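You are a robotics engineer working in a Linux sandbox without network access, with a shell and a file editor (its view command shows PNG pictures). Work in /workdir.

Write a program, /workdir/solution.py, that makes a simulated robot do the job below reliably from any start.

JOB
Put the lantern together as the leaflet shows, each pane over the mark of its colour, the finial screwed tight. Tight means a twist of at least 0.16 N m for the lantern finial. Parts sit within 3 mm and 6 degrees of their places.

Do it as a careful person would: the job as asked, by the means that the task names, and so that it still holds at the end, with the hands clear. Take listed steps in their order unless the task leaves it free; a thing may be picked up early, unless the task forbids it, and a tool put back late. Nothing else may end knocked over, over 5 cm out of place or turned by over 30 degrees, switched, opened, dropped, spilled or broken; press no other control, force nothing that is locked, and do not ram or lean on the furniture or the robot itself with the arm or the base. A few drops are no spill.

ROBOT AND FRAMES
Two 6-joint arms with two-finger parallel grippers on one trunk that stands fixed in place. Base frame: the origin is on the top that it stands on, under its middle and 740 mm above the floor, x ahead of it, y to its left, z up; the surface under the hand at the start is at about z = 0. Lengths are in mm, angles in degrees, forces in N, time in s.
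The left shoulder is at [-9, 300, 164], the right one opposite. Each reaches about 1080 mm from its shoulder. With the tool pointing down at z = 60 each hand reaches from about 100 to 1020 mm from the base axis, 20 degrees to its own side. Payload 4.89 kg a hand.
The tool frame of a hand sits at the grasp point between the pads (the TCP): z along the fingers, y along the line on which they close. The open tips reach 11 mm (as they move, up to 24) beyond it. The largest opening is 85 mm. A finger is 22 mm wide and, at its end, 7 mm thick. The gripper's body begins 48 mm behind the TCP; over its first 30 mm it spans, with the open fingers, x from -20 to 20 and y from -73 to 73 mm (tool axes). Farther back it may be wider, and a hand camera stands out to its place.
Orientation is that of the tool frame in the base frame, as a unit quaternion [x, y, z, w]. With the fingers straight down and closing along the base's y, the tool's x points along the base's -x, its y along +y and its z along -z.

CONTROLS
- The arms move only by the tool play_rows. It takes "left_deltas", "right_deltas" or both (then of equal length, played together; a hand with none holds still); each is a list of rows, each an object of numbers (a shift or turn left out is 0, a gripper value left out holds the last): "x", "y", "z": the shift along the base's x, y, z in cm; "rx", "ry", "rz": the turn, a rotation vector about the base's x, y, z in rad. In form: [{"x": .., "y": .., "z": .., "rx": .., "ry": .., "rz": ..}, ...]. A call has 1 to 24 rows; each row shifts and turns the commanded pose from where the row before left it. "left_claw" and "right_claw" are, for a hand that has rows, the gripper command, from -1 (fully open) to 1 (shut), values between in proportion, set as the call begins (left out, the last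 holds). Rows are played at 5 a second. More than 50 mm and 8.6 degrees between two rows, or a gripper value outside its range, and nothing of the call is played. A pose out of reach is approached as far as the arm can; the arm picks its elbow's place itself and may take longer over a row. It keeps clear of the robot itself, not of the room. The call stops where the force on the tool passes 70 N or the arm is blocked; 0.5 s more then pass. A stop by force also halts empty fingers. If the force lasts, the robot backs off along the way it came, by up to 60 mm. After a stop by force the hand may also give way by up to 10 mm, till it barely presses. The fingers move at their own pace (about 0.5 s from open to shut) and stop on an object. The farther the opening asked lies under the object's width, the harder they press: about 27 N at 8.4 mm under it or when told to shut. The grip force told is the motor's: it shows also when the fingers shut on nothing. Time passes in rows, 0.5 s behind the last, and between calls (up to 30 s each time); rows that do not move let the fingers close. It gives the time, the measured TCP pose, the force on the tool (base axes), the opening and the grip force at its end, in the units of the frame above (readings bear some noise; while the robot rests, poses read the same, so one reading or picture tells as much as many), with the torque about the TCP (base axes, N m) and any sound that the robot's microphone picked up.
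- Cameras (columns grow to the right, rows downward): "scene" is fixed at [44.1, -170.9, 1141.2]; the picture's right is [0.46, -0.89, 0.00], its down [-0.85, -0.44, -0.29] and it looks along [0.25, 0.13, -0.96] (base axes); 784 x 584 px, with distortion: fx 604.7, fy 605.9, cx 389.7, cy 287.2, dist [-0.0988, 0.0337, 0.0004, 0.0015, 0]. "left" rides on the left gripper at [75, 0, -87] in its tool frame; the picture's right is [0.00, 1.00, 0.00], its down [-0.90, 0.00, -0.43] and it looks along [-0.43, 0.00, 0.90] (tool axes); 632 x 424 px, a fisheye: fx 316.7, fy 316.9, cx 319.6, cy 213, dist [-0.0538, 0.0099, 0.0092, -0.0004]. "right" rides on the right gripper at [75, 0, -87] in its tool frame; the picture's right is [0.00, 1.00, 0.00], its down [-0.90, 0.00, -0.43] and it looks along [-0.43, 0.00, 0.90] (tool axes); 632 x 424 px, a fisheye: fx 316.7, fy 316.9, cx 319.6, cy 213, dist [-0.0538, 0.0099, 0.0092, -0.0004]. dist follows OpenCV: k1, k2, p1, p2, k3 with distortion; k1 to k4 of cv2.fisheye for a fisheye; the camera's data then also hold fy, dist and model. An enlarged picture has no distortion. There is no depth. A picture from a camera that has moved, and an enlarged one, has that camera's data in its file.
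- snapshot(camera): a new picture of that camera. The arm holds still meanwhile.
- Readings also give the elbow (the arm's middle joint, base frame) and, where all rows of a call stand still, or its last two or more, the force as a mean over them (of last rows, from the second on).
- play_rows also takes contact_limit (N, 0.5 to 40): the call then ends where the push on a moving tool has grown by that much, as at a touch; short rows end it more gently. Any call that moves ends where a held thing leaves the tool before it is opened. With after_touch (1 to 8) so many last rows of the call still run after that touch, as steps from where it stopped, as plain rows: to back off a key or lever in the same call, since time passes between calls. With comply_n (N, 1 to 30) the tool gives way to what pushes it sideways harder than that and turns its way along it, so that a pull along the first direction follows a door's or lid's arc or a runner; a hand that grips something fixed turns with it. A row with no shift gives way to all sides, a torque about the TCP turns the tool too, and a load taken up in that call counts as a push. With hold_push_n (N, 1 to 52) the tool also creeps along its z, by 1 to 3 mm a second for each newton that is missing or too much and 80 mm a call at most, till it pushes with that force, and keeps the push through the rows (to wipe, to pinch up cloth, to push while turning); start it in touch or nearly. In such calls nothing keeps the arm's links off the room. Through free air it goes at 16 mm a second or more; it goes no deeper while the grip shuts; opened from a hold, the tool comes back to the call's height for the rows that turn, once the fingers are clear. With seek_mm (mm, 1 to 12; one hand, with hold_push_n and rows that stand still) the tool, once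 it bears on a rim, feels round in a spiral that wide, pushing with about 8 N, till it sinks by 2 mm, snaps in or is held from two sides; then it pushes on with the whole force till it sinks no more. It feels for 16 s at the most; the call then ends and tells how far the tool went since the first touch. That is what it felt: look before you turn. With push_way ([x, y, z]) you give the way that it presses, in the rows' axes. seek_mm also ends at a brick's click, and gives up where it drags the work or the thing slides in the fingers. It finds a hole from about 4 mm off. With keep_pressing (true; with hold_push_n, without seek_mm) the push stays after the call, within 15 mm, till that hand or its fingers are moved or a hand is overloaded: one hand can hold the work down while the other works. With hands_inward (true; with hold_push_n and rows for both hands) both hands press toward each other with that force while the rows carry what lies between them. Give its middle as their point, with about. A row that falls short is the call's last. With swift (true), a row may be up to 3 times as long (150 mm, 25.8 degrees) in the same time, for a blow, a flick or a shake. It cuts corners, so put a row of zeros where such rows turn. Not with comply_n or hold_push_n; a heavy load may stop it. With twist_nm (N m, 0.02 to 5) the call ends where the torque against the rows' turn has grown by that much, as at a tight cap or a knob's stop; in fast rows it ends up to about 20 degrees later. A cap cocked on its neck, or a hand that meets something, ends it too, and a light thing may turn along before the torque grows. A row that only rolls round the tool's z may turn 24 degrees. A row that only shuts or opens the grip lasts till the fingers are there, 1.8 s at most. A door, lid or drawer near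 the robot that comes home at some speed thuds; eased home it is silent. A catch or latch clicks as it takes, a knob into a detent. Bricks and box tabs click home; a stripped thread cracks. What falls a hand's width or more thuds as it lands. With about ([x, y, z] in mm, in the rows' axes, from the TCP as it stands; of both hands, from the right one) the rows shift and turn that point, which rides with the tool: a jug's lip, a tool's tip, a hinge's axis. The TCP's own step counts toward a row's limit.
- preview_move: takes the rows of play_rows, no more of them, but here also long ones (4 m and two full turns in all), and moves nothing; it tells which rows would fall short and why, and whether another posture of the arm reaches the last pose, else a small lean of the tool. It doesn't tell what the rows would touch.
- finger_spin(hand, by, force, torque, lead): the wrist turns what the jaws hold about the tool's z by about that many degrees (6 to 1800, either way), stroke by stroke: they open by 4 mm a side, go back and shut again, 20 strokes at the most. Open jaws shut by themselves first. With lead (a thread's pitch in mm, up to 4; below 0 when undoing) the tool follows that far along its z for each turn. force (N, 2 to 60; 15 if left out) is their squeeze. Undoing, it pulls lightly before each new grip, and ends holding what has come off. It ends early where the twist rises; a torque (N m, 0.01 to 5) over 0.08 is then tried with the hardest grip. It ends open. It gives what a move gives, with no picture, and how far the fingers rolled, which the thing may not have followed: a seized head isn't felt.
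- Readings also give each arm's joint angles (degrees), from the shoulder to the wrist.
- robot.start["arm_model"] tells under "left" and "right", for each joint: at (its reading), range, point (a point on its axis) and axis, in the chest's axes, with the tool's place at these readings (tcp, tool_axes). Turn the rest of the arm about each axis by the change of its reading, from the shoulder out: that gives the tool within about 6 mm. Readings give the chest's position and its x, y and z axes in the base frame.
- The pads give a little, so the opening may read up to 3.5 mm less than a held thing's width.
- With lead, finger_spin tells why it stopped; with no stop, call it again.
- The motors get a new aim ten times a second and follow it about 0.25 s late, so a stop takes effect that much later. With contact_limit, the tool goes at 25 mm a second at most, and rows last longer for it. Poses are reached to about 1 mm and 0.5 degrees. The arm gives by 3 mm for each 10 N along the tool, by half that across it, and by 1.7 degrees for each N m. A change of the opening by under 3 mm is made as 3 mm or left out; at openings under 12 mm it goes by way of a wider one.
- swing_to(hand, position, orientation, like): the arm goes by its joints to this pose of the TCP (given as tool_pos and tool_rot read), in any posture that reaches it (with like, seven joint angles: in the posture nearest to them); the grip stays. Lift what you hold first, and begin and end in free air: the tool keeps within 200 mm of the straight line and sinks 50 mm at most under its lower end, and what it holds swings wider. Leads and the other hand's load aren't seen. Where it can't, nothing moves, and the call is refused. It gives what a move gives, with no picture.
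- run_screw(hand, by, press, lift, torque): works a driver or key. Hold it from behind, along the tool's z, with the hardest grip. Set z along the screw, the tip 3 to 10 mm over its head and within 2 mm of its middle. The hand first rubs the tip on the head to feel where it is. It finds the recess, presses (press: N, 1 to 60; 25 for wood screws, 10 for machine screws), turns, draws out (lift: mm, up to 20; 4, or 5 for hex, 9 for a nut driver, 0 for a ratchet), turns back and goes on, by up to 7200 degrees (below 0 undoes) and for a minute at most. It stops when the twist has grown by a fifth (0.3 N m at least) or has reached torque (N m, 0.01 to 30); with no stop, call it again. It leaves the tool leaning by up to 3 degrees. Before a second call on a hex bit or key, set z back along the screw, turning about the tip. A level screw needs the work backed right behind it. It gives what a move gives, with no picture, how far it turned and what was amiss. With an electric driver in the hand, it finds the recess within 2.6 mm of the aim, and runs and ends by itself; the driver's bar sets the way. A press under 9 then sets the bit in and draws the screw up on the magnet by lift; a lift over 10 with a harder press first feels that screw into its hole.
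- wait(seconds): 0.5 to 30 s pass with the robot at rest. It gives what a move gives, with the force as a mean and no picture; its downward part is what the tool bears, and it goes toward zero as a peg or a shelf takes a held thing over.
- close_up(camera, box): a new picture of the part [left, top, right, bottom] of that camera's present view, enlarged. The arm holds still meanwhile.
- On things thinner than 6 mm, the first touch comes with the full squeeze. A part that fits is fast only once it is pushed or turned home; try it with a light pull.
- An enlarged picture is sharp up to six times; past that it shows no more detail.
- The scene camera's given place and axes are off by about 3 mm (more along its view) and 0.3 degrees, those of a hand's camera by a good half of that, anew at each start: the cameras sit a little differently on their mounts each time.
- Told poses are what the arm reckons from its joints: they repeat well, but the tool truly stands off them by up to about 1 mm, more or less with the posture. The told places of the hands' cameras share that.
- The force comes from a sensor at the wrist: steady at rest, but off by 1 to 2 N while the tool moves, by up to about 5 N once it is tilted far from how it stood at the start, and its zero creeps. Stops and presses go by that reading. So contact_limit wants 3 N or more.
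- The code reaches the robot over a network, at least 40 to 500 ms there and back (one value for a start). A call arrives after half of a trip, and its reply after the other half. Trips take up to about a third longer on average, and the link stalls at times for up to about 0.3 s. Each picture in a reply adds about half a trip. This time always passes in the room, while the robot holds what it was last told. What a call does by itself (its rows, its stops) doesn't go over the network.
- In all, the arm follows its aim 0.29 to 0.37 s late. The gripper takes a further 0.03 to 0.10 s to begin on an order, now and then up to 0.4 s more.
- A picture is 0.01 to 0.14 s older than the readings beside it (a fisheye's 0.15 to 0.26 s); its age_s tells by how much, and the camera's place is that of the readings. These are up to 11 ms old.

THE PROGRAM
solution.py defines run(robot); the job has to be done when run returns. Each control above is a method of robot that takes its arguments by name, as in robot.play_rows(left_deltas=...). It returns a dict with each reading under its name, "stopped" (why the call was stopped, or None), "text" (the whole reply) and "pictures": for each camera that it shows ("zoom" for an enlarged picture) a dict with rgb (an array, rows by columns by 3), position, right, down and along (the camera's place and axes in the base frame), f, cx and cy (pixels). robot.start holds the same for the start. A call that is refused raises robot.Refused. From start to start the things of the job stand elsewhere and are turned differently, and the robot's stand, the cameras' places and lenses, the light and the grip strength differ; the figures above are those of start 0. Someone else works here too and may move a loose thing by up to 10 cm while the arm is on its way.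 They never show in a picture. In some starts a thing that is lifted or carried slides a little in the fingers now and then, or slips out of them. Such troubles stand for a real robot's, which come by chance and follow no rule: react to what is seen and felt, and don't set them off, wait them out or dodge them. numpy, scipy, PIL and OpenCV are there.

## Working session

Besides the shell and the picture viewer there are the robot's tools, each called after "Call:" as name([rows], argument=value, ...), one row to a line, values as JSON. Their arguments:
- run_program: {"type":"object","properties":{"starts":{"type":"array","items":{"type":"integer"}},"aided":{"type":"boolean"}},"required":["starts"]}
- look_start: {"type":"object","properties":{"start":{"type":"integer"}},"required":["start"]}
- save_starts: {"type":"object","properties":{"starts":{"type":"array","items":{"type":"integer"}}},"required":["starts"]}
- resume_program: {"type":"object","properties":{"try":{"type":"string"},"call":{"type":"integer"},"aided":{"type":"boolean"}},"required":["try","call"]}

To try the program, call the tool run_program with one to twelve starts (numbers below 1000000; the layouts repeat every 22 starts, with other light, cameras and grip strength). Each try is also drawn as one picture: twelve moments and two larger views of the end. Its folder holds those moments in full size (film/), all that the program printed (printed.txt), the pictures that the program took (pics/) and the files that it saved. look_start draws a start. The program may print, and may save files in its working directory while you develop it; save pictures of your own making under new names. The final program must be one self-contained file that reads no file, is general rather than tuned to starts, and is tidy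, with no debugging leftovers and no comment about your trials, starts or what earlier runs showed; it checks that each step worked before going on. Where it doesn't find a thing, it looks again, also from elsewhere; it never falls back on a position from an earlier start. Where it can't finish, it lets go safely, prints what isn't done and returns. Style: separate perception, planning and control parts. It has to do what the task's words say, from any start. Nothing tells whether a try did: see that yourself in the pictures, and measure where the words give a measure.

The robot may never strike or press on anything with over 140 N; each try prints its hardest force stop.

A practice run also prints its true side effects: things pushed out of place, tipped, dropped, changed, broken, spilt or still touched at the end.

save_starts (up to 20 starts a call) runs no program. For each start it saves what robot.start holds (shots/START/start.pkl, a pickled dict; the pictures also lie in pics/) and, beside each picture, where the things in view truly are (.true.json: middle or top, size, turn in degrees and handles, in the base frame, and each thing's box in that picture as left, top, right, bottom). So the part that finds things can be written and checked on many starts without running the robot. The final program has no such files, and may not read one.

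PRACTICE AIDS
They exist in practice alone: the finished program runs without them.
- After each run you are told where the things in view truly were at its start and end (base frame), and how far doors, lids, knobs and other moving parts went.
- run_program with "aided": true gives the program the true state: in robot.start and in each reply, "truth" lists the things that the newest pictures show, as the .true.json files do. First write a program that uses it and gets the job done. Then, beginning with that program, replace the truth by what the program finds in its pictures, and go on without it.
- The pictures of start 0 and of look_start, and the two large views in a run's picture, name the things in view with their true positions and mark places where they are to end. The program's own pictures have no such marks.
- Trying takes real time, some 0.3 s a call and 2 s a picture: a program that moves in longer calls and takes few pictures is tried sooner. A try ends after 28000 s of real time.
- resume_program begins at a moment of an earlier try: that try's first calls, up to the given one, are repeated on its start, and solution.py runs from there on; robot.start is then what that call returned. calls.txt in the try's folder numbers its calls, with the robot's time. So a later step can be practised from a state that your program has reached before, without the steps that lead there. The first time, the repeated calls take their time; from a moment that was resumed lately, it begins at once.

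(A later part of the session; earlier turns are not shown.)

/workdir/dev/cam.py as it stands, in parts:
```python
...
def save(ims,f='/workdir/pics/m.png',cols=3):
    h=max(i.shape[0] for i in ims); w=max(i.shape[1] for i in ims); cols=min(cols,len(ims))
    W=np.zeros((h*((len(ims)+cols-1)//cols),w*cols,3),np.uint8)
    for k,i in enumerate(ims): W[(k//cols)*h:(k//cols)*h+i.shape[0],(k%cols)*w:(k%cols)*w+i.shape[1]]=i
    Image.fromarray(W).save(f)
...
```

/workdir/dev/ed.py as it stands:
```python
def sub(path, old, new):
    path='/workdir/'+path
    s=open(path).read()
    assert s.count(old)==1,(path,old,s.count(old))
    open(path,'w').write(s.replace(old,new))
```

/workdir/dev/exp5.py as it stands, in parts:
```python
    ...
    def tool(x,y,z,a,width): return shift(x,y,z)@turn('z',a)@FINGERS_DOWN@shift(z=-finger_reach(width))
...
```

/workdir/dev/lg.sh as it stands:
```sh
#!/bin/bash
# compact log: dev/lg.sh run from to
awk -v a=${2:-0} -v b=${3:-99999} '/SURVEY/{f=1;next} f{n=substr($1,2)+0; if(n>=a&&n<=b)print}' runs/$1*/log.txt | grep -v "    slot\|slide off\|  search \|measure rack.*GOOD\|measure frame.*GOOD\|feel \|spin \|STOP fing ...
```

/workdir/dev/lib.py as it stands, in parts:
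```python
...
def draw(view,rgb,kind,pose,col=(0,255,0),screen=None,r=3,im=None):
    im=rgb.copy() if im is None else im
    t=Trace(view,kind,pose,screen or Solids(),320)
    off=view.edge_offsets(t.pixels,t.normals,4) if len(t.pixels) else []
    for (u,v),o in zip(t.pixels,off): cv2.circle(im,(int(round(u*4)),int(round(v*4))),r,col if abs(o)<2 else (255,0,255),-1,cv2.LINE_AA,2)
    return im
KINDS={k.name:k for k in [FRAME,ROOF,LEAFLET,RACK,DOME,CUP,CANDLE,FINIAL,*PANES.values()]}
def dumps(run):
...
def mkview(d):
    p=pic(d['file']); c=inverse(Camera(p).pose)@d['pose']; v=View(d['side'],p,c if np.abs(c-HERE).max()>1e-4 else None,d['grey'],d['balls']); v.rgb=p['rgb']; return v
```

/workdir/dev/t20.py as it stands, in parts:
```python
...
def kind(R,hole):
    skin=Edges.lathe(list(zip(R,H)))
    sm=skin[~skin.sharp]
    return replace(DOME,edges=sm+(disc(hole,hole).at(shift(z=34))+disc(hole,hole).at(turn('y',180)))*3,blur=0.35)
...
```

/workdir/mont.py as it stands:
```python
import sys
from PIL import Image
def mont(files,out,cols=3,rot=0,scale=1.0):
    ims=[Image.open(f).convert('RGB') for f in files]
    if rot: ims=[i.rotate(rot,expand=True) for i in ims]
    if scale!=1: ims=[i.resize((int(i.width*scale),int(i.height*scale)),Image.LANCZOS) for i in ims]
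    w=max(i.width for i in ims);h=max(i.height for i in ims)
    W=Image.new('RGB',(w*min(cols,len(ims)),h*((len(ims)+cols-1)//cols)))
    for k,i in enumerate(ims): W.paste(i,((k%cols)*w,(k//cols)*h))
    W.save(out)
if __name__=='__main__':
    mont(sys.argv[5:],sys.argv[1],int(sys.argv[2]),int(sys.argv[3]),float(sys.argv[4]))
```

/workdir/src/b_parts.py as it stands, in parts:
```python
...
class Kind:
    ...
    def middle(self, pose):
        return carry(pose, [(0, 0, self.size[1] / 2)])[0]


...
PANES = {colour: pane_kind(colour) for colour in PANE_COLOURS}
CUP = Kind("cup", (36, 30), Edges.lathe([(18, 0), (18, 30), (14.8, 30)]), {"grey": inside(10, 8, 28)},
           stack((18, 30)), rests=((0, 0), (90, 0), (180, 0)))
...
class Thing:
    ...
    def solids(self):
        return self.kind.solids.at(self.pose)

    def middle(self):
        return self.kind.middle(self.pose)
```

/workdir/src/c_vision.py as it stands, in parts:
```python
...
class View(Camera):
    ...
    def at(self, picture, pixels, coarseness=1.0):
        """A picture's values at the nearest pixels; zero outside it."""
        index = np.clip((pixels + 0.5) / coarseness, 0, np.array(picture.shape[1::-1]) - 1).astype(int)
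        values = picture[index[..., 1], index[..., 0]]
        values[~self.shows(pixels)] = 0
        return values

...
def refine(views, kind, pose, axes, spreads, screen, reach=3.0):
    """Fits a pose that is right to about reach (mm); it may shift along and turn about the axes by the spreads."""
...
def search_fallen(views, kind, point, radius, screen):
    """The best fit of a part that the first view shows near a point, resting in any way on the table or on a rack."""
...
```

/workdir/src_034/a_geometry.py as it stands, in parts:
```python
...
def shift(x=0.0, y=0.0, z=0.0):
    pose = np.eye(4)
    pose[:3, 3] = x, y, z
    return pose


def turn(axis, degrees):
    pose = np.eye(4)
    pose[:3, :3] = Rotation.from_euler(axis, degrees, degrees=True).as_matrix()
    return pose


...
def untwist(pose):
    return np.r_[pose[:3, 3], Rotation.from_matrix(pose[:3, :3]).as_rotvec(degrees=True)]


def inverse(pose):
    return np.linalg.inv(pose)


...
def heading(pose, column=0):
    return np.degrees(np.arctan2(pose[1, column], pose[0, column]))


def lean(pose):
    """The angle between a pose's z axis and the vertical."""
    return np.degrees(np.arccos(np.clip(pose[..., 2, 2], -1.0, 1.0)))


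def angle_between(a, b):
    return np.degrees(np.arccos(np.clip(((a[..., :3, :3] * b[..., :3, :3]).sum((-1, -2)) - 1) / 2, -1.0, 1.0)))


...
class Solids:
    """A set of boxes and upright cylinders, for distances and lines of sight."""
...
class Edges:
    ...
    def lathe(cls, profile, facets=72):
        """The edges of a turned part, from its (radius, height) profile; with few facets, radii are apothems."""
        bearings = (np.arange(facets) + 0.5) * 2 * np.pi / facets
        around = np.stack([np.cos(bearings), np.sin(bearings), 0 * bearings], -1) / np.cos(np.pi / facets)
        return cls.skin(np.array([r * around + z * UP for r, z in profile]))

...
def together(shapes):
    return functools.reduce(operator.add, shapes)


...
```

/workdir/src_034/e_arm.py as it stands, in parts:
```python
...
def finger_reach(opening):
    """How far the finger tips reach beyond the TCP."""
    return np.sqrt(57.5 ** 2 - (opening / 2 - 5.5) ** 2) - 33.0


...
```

```bash
cd /workdir && awk '{n=substr($1,2)+0; if(n>=194&&n<=296)print}' runs/036_start244/log.txt | grep "slot .* \[3[45][0-9.]*, -\?[0-9]\.\|slot .* \[3[45][0-9.]*, -\?1[0-9]\." | cut -c1-150; echo; awk '{n=substr($1,2)+0; if(n>=444&&n<=486)print}' runs/036_start250/log.txt | grep "slot .* \[25\|PICK\|sink\|in_hand" | cut -c1-170; echo; dev/lg.sh 036_start252 | grep -v "measure.*GOOD err\[-\?[01][^,]*,-\?[01][^,]*,-\?[01]\|in_hand.*GOOD err\[-\?[01][^,]*,-\?[01][^,]*,-\?[012]\|sink h-\|sink h[01]\.\|DONE\|measure frame" | cut -c1-135 | awk '!/PICK none|no way/ || c++<4'
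```

```text
[198]     slot red pane [352.1, 0.7, 55.9] yaw14.6 lean4.0 s0.35 p0.00 v0.78 m-2 bad pic198 err[2.1, -0.3, -1.1] T(yaw14 tilt7)
[202]     slot red pane [355.7, 1.3, 55.9] yaw14.4 lean4.2 s0.41 p0.00 v0.77 m1 bad pic202 err[5.7, 0.3, -1.1] T(yaw14 tilt7)
[205]     slot blue pane [351.3, 0.1, 56.1] yaw14.5 lean4.0 s0.48 p0.33 v0.82 m4 bad pic205 err[1.3, -0.9, -0.9] T(yaw14 tilt7)
[261]     slot red pane [359.6, 2.4, 56.1] yaw14.5 lean3.9 s0.38 p0.00 v0.78 m-1 bad pic261 err[9.6, 1.4, -0.9] T(yaw14 tilt7)
[265]     slot red pane [358.7, 2.1, 56.0] yaw14.7 lean4.0 s0.39 p0.00 v0.77 m-0 bad pic265 err[8.7, 1.1, -1.0] T(yaw14 tilt7)
[269]     slot red pane [351.1, 0.2, 56.1] yaw14.6 lean4.0 s0.63 p0.00 v0.78 m11 bad pic269 err[1.1, -0.8, -0.9] T(yaw14 tilt7)

[444] PICK red pane left at [298.0, 70.0, 1.0] tilt50 cost25 q[26.0, 26.0, 109.0, 97.0, 76.0, -162.0] t=2634
[457]   in_hand d[1.4, 1.4, 0.1, -0.1, -0.6, -0.0] red pane [251.9, 130.0, 169.5] yaw165.5 lean0.6 s0.96 p0.78 v0.99 m171 GOOD pic457 err[-0.1, -0.0, -1.5] T(yaw165 tilt1
[462]   sink h-0.6 red pane
[464] PICK red pane left at [253.0, 131.0, 57.0] tilt0 cost-9 q[33.0, -13.0, 139.0, 126.0, 90.0, 18.0] t=2776
[469]     slot red pane [254.1, 134.2, 56.3] yaw165.1 lean4.1 s0.28 p0.02 v0.78 m-7 bad pic469 err[-0.9, -1.8, -0.7] T(yaw165 tilt7)
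[472]     slot red pane [253.3, 134.8, 56.2] yaw165.1 lean4.2 s0.30 p0.28 v0.78 m-13 bad pic472 err[-1.7, -1.2, -0.8] T(yaw165 tilt7)
[474]     slot red pane [254.8, 134.0, 56.4] yaw165.0 lean4.1 s0.64 p0.33 v0.46 m22 bad pic474 err[-0.2, -2.0, -0.6] T(yaw165 tilt7)
[474] PICK red pane left at [254.0, 131.0, 56.0] tilt0 cost-8 q[33.0, -13.0, 139.0, 126.0, 90.0, 19.0] t=2821
[478]     slot red pane [254.2, 133.9, 56.3] yaw165.2 lean4.1 s0.29 p0.02 v0.78 m-6 bad pic478 err[-0.8, -2.1, -0.7] T(yaw165 tilt7)
[483]     slot red pane [254.6, 134.2, 56.2] yaw165.0 lean4.0 s0.57 p0.40 v0.47 m17 bad pic483 err[-0.4, -1.8, -0.8] T(yaw165 tilt7)
[483] PICK red pane left at [253.0, 131.0, 56.0] tilt0 cost-8 q[33.0, -13.0, 139.0, 126.0, 90.0, 19.0] t=2858

[83] PICK cup right at [498,-37,15] tilt0 t=217
[93] DROP cup
[105] PICK none
[112]   !_fetch Setback no way to fit it is known
[112] PICK none
[118]   !_fetch Setback no way to fit it is known
[178]   !fit Stuck the cup could not be fitted
[178] FAILED cup the cup could not be fitted
[178] PICK candle right at [513,-312,33] tilt0 t=1110
[189] DROP candle
[200] PICK candle left at [494,-373,13] tilt50 t=1226
[205]   measure candle [491.7,-372.1,13] yaw137.2 lean90.5 s0.87 p1.00 v1.00 m154 GOOD err[-4.2,3.6,0] T(yaw47 tilt90)
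[210]   STOP play_rows stopped in row 7 (left hand): the held thing left the tool; the commanded pose is now the measured one None
[210]   !slide Setback it slipped out of the fingers
[210]   !_fetch Setback it slipped out of the fingers
[223] PICK candle right at [477,-356,12] tilt40 t=1357
[225]   measure candle [478.5,-356.8,12.5] yaw-41.3 lean89.6 s0.70 p1.00 v1.00 m94 GOOD err[2.4,-0.4,-0.5] T(yaw49 tilt90)
[230] PUT final=False [350,-120,0] lean0
[240] PICK candle right at [350,-120,33] tilt0 t=1448
[247] PUT final=True [225,184,29] lean0
[262] PICK red pane left at [224,-7,56] tilt0 t=1525
[275] DROP red pane
[307] PICK red pane right at [274,353,57] tilt0 t=1773
[316] PUT final=True [277,151,24] lean0
[327]   sink h2.6 red pane
[330] PICK red pane left at [169,7,20] tilt70 t=1912
[344] DROP red pane
[381] PICK red pane left at [180,-1,25] tilt70 t=2265
[392] PUT final=False [407,581,2] lean90
[401] PICK red pane left at [430,620,2] tilt40 t=2389
[408] PUT final=False [225,-7,11] lean0
[418]   sink h15.6 red pane
[419]   in_hand d[0.5,-9.2,0.4,-5.5,-0.1,0] red pane [223.5,-5.2,72.8] yaw174.1 lean6.0 s0.54 p0.67 v0.99 m43 GOOD err[-0.5,2.8,-0.2] T
[423]   sink h16.2 red pane
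[427]   sink h16.4 red pane
[431]   sink h16.3 red pane
[435]   sink h16.2 red pane
[439]   sink h16.5 red pane
[443]   sink h16.1 red pane
[448]   sink h15.9 red pane
[453] PICK red pane right at [224,-7,56] tilt0 t=2573
[456]   !_fetch Setback it is not where it was
[555] PICK red pane left at [277,153,68] tilt0 t=3846
[557]   measure red pane [277.1,152.9,68.1] yaw57.1 lean1.5 s1.00 p1.00 v0.31 m37 GOOD err[1.1,2.9,-1.9] T(yaw57 tilt0)
[562] PUT final=True [172,218,24] lean0
[578] PICK yellow pane left at [230,41,56] tilt0 t=3968
[589] DROP yellow pane
[701] PICK yellow pane left at [274,497,56] tilt0 t=5174
[708] PUT final=True [284,197,24] lean0
[715]   sink h90.6 yellow pane
[727] PICK roof left at [200,648,61] tilt0 t=5300
[736]   STOP play_rows stopped in row 9 (left hand): the held thing left the tool; the commanded pose is now the measured one None
[736]   !slide Setback it slipped out of the fingers
[736]   !_fetch Setback it slipped out of the fingers
[747] PICK roof left at [163,674,61] tilt0 t=5381
[755] PUT final=True [222,183,107] lean0
[768] PICK dome left at [417,-225,17] tilt0 t=5462
[781] DROP dome
[795] PICK dome left at [575,-226,17] tilt0 t=5563
[803] PUT final=True [222,183,182] lean0
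[816] PICK finial left at [412,8,13] tilt90 t=5657
[818]   !_fetch Setback it is not where it was
[818] PICK finial left at [423,13,11] tilt105 t=5684
[825] PUT final=False [353,-150,13] lean90
[833] PICK finial right at [370,-140,13] tilt40 t=5761
[843] PUT final=False [370,-140,0] lean0
[845]   in_hand d[3.1,1.1,-1.6,-0,0.5,0.1] finial [371.4,-142.4,88.5] yaw-74.9 lean0.6 s0.86 p0.99 v0.92 m95 GOOD err[1.4,-2.4,-1.5] T(
[851] PICK finial left at [370,-140,20] tilt0 t=5824
[861] PUT final=True [222,183,216] lean0
[876] END t=6423
```

```bash
cd /workdir && python3 - <<'E'
exec(open('/workdir/dev/lib2.py').read())
from mont import mont
D=dumps('036_start242'); fs=[]
for n,pose in [(117,None),(120,None),(77,None),(147,None),(155,None),(188,None)]:
    fs.append(D[n]['file'])
D=dumps('036_start250'); fs+=[D[n]['file'] for n in (163,165,199)]
D=dumps('036_start248'); fs+=[D[n]['file'] for n in (112,116,126)]
mont(fs,'/workdir/pics/m.png',4,0,0.7)
E
```

```text
(no output)
```

View /workdir/pics/m.png

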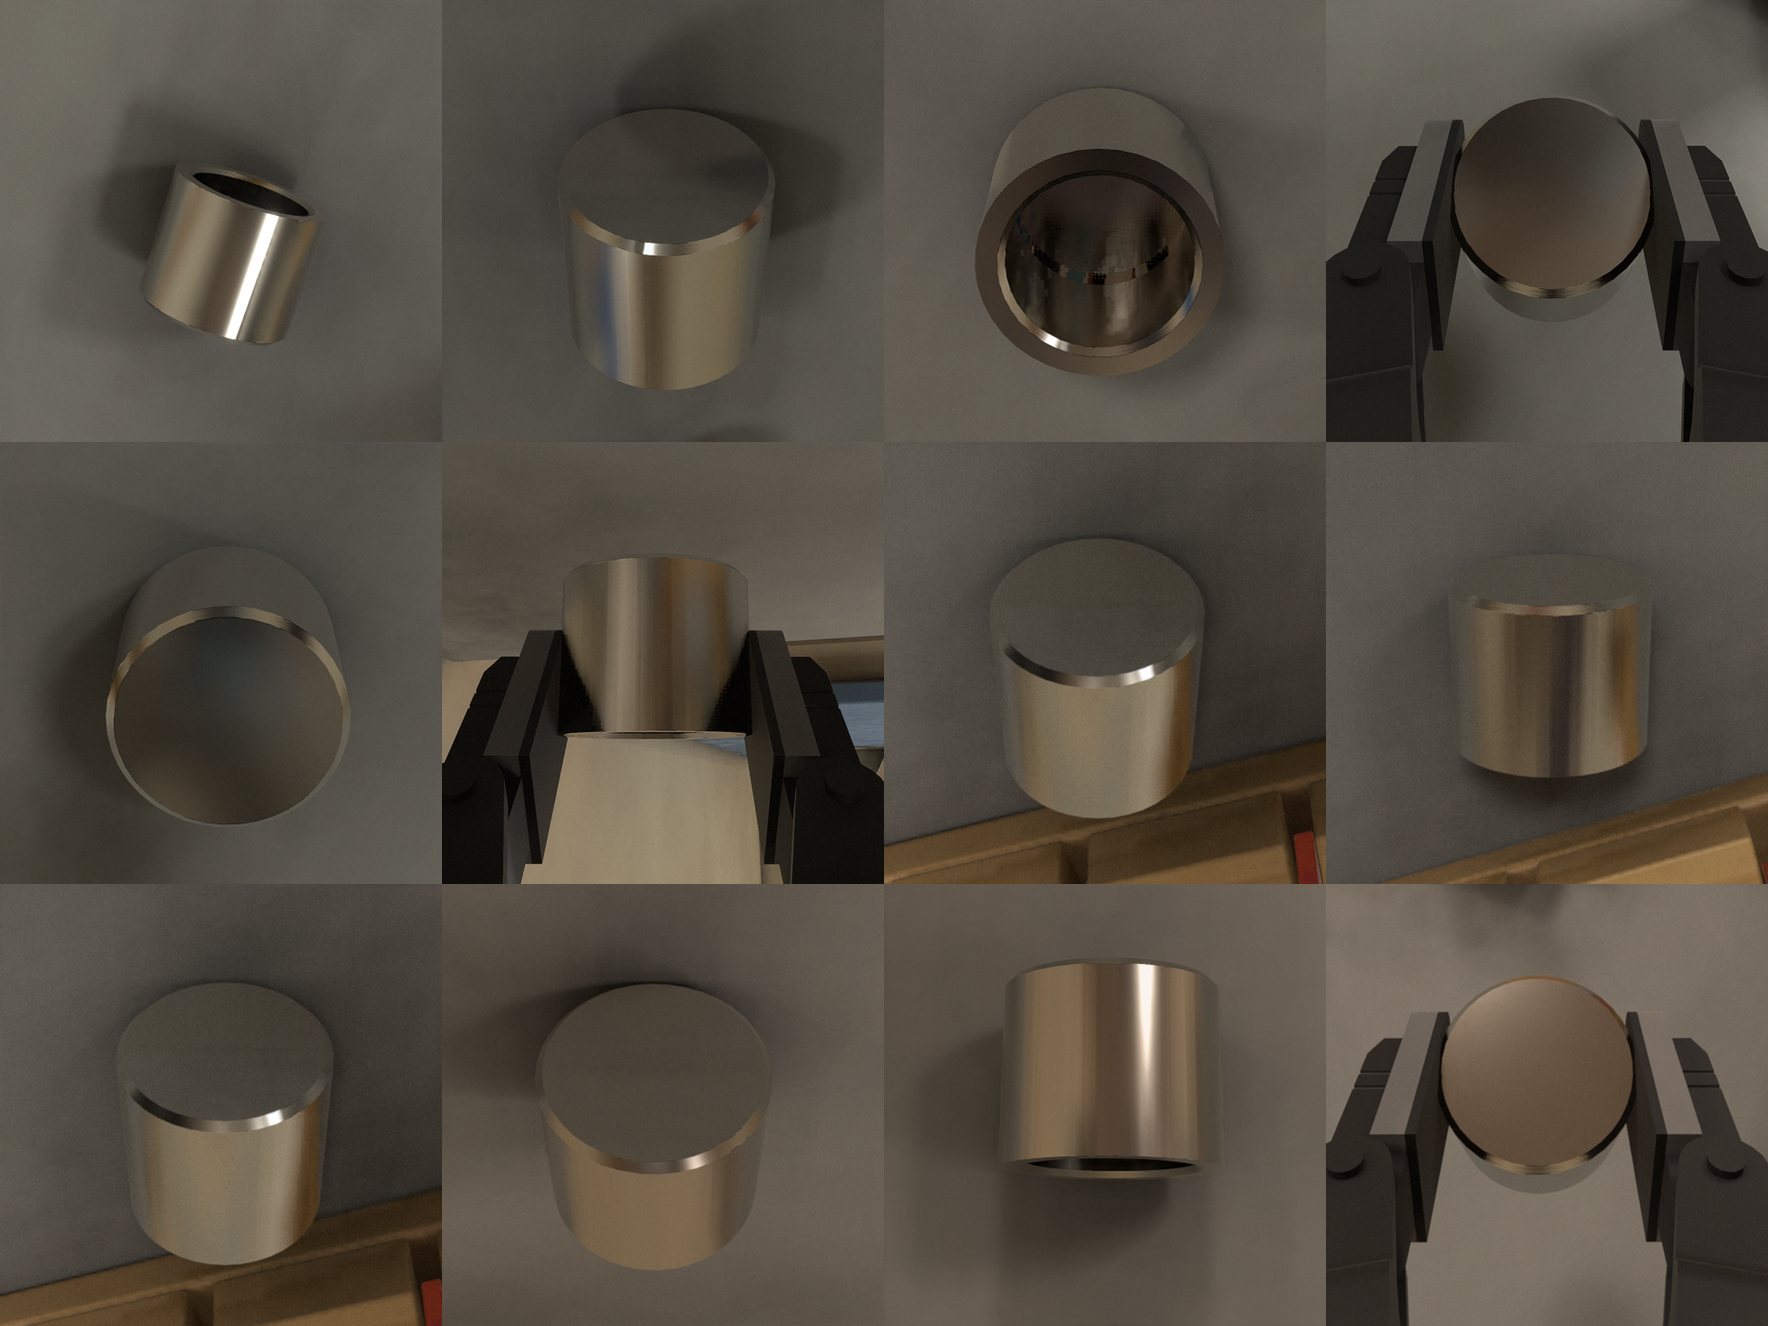

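```bash
cd /workdir && python3 - <<'E'
exec(open('/workdir/dev/ed.py').read())
sub('src/b_parts.py','Edges.lathe([(18, 0), (18, 30), (14.8, 30)])','Edges.lathe([(17, 0), (18, 1), (18, 30), (14.8, 30)])')
E
cat > dev/t24.py <<'E'
exec(open('/workdir/dev/lib2.py').read())
cases=[('036_start242',117,-77),('036_start246',108,None),('036_start248',108,44),('036_start250',159,-17),('036_start252',105,None)]
from mont import mont
fs=[]
for run,n,right in cases:
    D=dumps(run); ks=[k for k in D if k<=n][-3:]; V=[mkview(D[k]) for k in ks]; d=D[ks[0]]
    t=[t for t in d['truth'] if t['name']=='candle cup'][0]
    scr=together([Solids()]+[KINDS[a].solids.at(p) for a,p,_ in d['things']])
    F=[search_fallen(V[k:]+V[:k],CUP,np.array(t['centre']),16,scr) for k in range(3)]
    print(run,right,[f"{heading(f.pose,2):.0f} l{lean(f.pose):.0f} s{f.support:.2f} m{f.merit:.0f}" for f in F])
    f=max(F,key=lambda f:f.merit)
    for P in (f.pose,f.pose@shift(z=30)@turn('y',180)):
        for _ in range(2): g=refine(V,CUP,P,shift(*CUP.middle(P)),(8,8,2,8,8,8),scr,4); P=g.pose
        print('   ',f"{heading(g.pose,2):.0f} s{g.support:.2f} m{g.merit:.0f}",[round(refine([v],CUP,P,shift(*CUP.middle(P)),(1,1,1,1,1,1),scr).support,2) for v in V])
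    for v in V:
        fn=f'/workdir/pics/r{len(fs)}.png'; Image.fromarray(draw(v,v.rgb,CUP,f.pose,screen=scr,r=8)).save(fn); fs.append(fn)
mont(fs,'/workdir/pics/m.png',6,0,0.45)
E
python3 dev/t24.py
```

```text
036_start242 -77 ['12 l79 s0.30 m-29', '102 l89 s0.70 m79', '17 l92 s0.39 m-1']
    103 s0.69 m75 [np.float64(0.86), np.float64(0.79), np.float64(0.75)]
    -78 s0.65 m64 [np.float64(0.89), np.float64(0.79), np.float64(0.74)]
036_start246 None ['-141 l176 s0.28 m-38', '-125 l88 s0.63 m72', '55 l91 s0.82 m118']
    55 s0.83 m123 [np.float64(0.95), np.float64(0.93), np.float64(0.96)]
    -125 s0.63 m70 [np.float64(0.77), np.float64(0.68), np.float64(0.83)]
036_start248 44 ['43 l91 s0.90 m130', '133 l97 s0.29 m-30', '134 l75 s0.37 m-9']
    43 s0.90 m130 [np.float64(0.95), np.float64(0.92), np.float64(0.92)]
    -137 s0.75 m97 [np.float64(0.77), np.float64(0.78), np.float64(0.71)]
036_start250 -17 ['-17 l92 s0.76 m93', '-18 l86 s0.53 m32', '-17 l92 s0.77 m96']
    -17 s0.77 m98 [np.float64(0.8), np.float64(0.87), np.float64(0.74)]
    162 s0.60 m59 [np.float64(0.78), np.float64(0.64), np.float64(0.6)]
036_start252 None ['-151 l94 s0.73 m91', '-151 l94 s0.74 m93', '-151 l94 s0.74 m94']
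    -151 s0.72 m88 [np.float64(0.82), np.float64(0.92), np.float64(0.84)]
    29 s0.63 m59 [np.float64(0.63), np.float64(0.66), np.float64(0.79)]
```

View /workdir/pics/m.png

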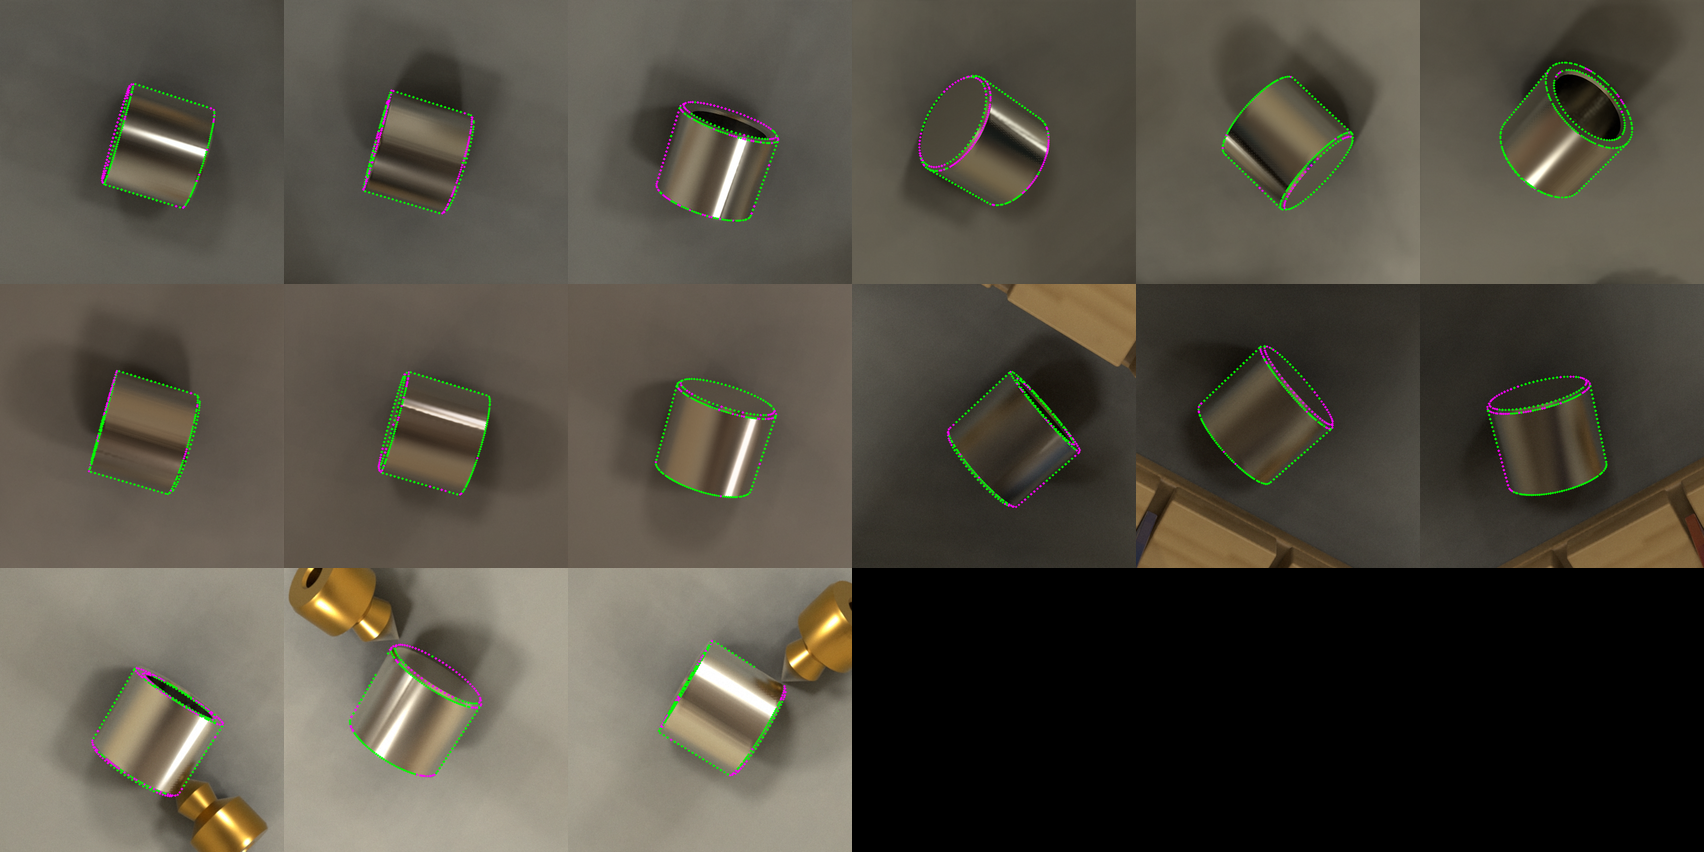

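```bash
cd /workdir && cat > dev/t25.py <<'E'
exec(open('/workdir/dev/lib2.py').read())
from mont import mont
fs=[]
for run,ns in [('036_start242',(489,494,520,550,587)),('036_start244',(576,))]:
  D=dumps(run)
  for n in ns:
    d=D[n]; v=mkview(d); side,name,grip,tool=d['load']; kind=KINDS[name]
    pose,pinch=tool@inverse(grip),tool@shift(z=finger_reach(40)-10)
    t=[t for t in d['truth'] if t['name']=='lantern roof'][0]
    for sp,ys in ((1,(0,)),(3,(0,)),(3,(0,-4,4))):
        guesses=[pinch@turn('y',s*3)@turn('z',y)@inverse(pinch)@shift(z=-slid)@pose for slid in range(-3,22,3) for s in (0,-1.7,1.7) for y in ys]
        f=max([refine([v],kind,g,pinch,(1.5,.7,4,.7,3,sp),Solids(),2) for g in guesses],key=lambda f:f.support-0.02*angle_between(f.pose,pose))
        print(n,sp,len(ys),np.round(untwist(inverse(pose)@f.pose),1),f's{f.support:.2f} yaw{heading(f.pose)%45:.1f} T{t["yaw"]%45}',np.round(kind.middle(f.pose)-t['centre'],1))
    fn=f'/workdir/pics/r{len(fs)}.png'; Image.fromarray(draw(v,v.rgb,kind,f.pose,r=8)).save(fn); fs.append(fn)
mont(fs,'/workdir/pics/m.png',3,0,0.8)
E
python3 dev/t25.py
```

```text
489 1 1 [ -0.1  -0.3 -10.1  -0.2   0.2  -1.1] s0.43 yaw12.6 T10.0 [ 0.8  0.4 -0.6]
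489 3 1 [  0.   -0.8 -10.5  -0.2  -0.7  -3.2] s0.77 yaw10.5 T10.0 [ 0.1 -0.3 -0.9]
489 3 3 [  0.1  -0.8 -10.5  -0.2  -0.7  -3.3] s0.77 yaw10.4 T10.0 [ 0.1 -0.3 -0.9]
494 1 1 [-0.7 -0.2 -9.8 -0.1  1.  -1.2] s0.44 yaw12.2 T10.0 [ 1.6  0.5 -0. ]
494 3 1 [ -0.6  -0.6 -10.   -0.    0.   -3.2] s0.78 yaw10.2 T10.0 [ 0.8 -0.2 -0.2]
494 3 3 [ -0.6  -0.6 -10.   -0.    0.   -3.3] s0.78 yaw10.2 T10.0 [ 0.8 -0.2 -0.2]
520 1 1 [ -1.3  -0.4 -11.8   0.    1.2  -0.4] s0.42 yaw13.2 T10.0 [ 1.4 -0.3 -2.6]
520 3 1 [ -2.3  -0.6 -10.1  -0.    1.2  -3.1] s0.81 yaw10.4 T10.0 [ 0.6 -0.7 -0.9]
520 3 3 [ -2.3  -0.6 -10.1  -0.    1.2  -3.1] s0.81 yaw10.4 T10.0 [ 0.6 -0.7 -0.9]
550 1 1 [ -0.8  -0.3 -11.8   0.    0.6  -0.4] s0.40 yaw44.6 T41.0 [ 0.7 -0.  -2.8]
550 3 1 [ -1.6  -0.6 -10.1  -0.    0.6  -3.5] s0.82 yaw41.5 T41.0 [ 0.2 -0.8 -1.1]
550 3 3 [ -1.6  -0.6 -10.1  -0.    0.6  -3.5] s0.82 yaw41.5 T41.0 [ 0.2 -0.8 -1.1]
587 1 1 [-1.6 -0.9 -5.4 -0.1  0.8 -1.6] s0.67 yaw12.1 T11.0 [ 0.8 -1.6 -0.4]
587 3 1 [-1.7 -1.  -5.4 -0.2  0.8 -2.6] s0.82 yaw11.1 T11.0 [ 0.8 -1.6 -0.4]
587 3 3 [-1.7 -1.  -5.4 -0.2  0.8 -2.7] s0.82 yaw11.0 T11.0 [ 0.8 -1.6 -0.4]
576 1 1 [ 0.4 -0.6 -0.1  0.2 -0.2  0. ] s0.81 yaw36.2 T36.0 [-1.6 -0.8 -0.1]
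576 3 1 [ 0.4 -0.6 -0.1  0.2 -0.2  0. ] s0.81 yaw36.2 T36.0 [-1.6 -0.8 -0.1]
576 3 3 [ 0.4 -0.6 -0.1  0.2 -0.2  0. ] s0.81 yaw36.2 T36.0 [-1.6 -0.8 -0.1]
```

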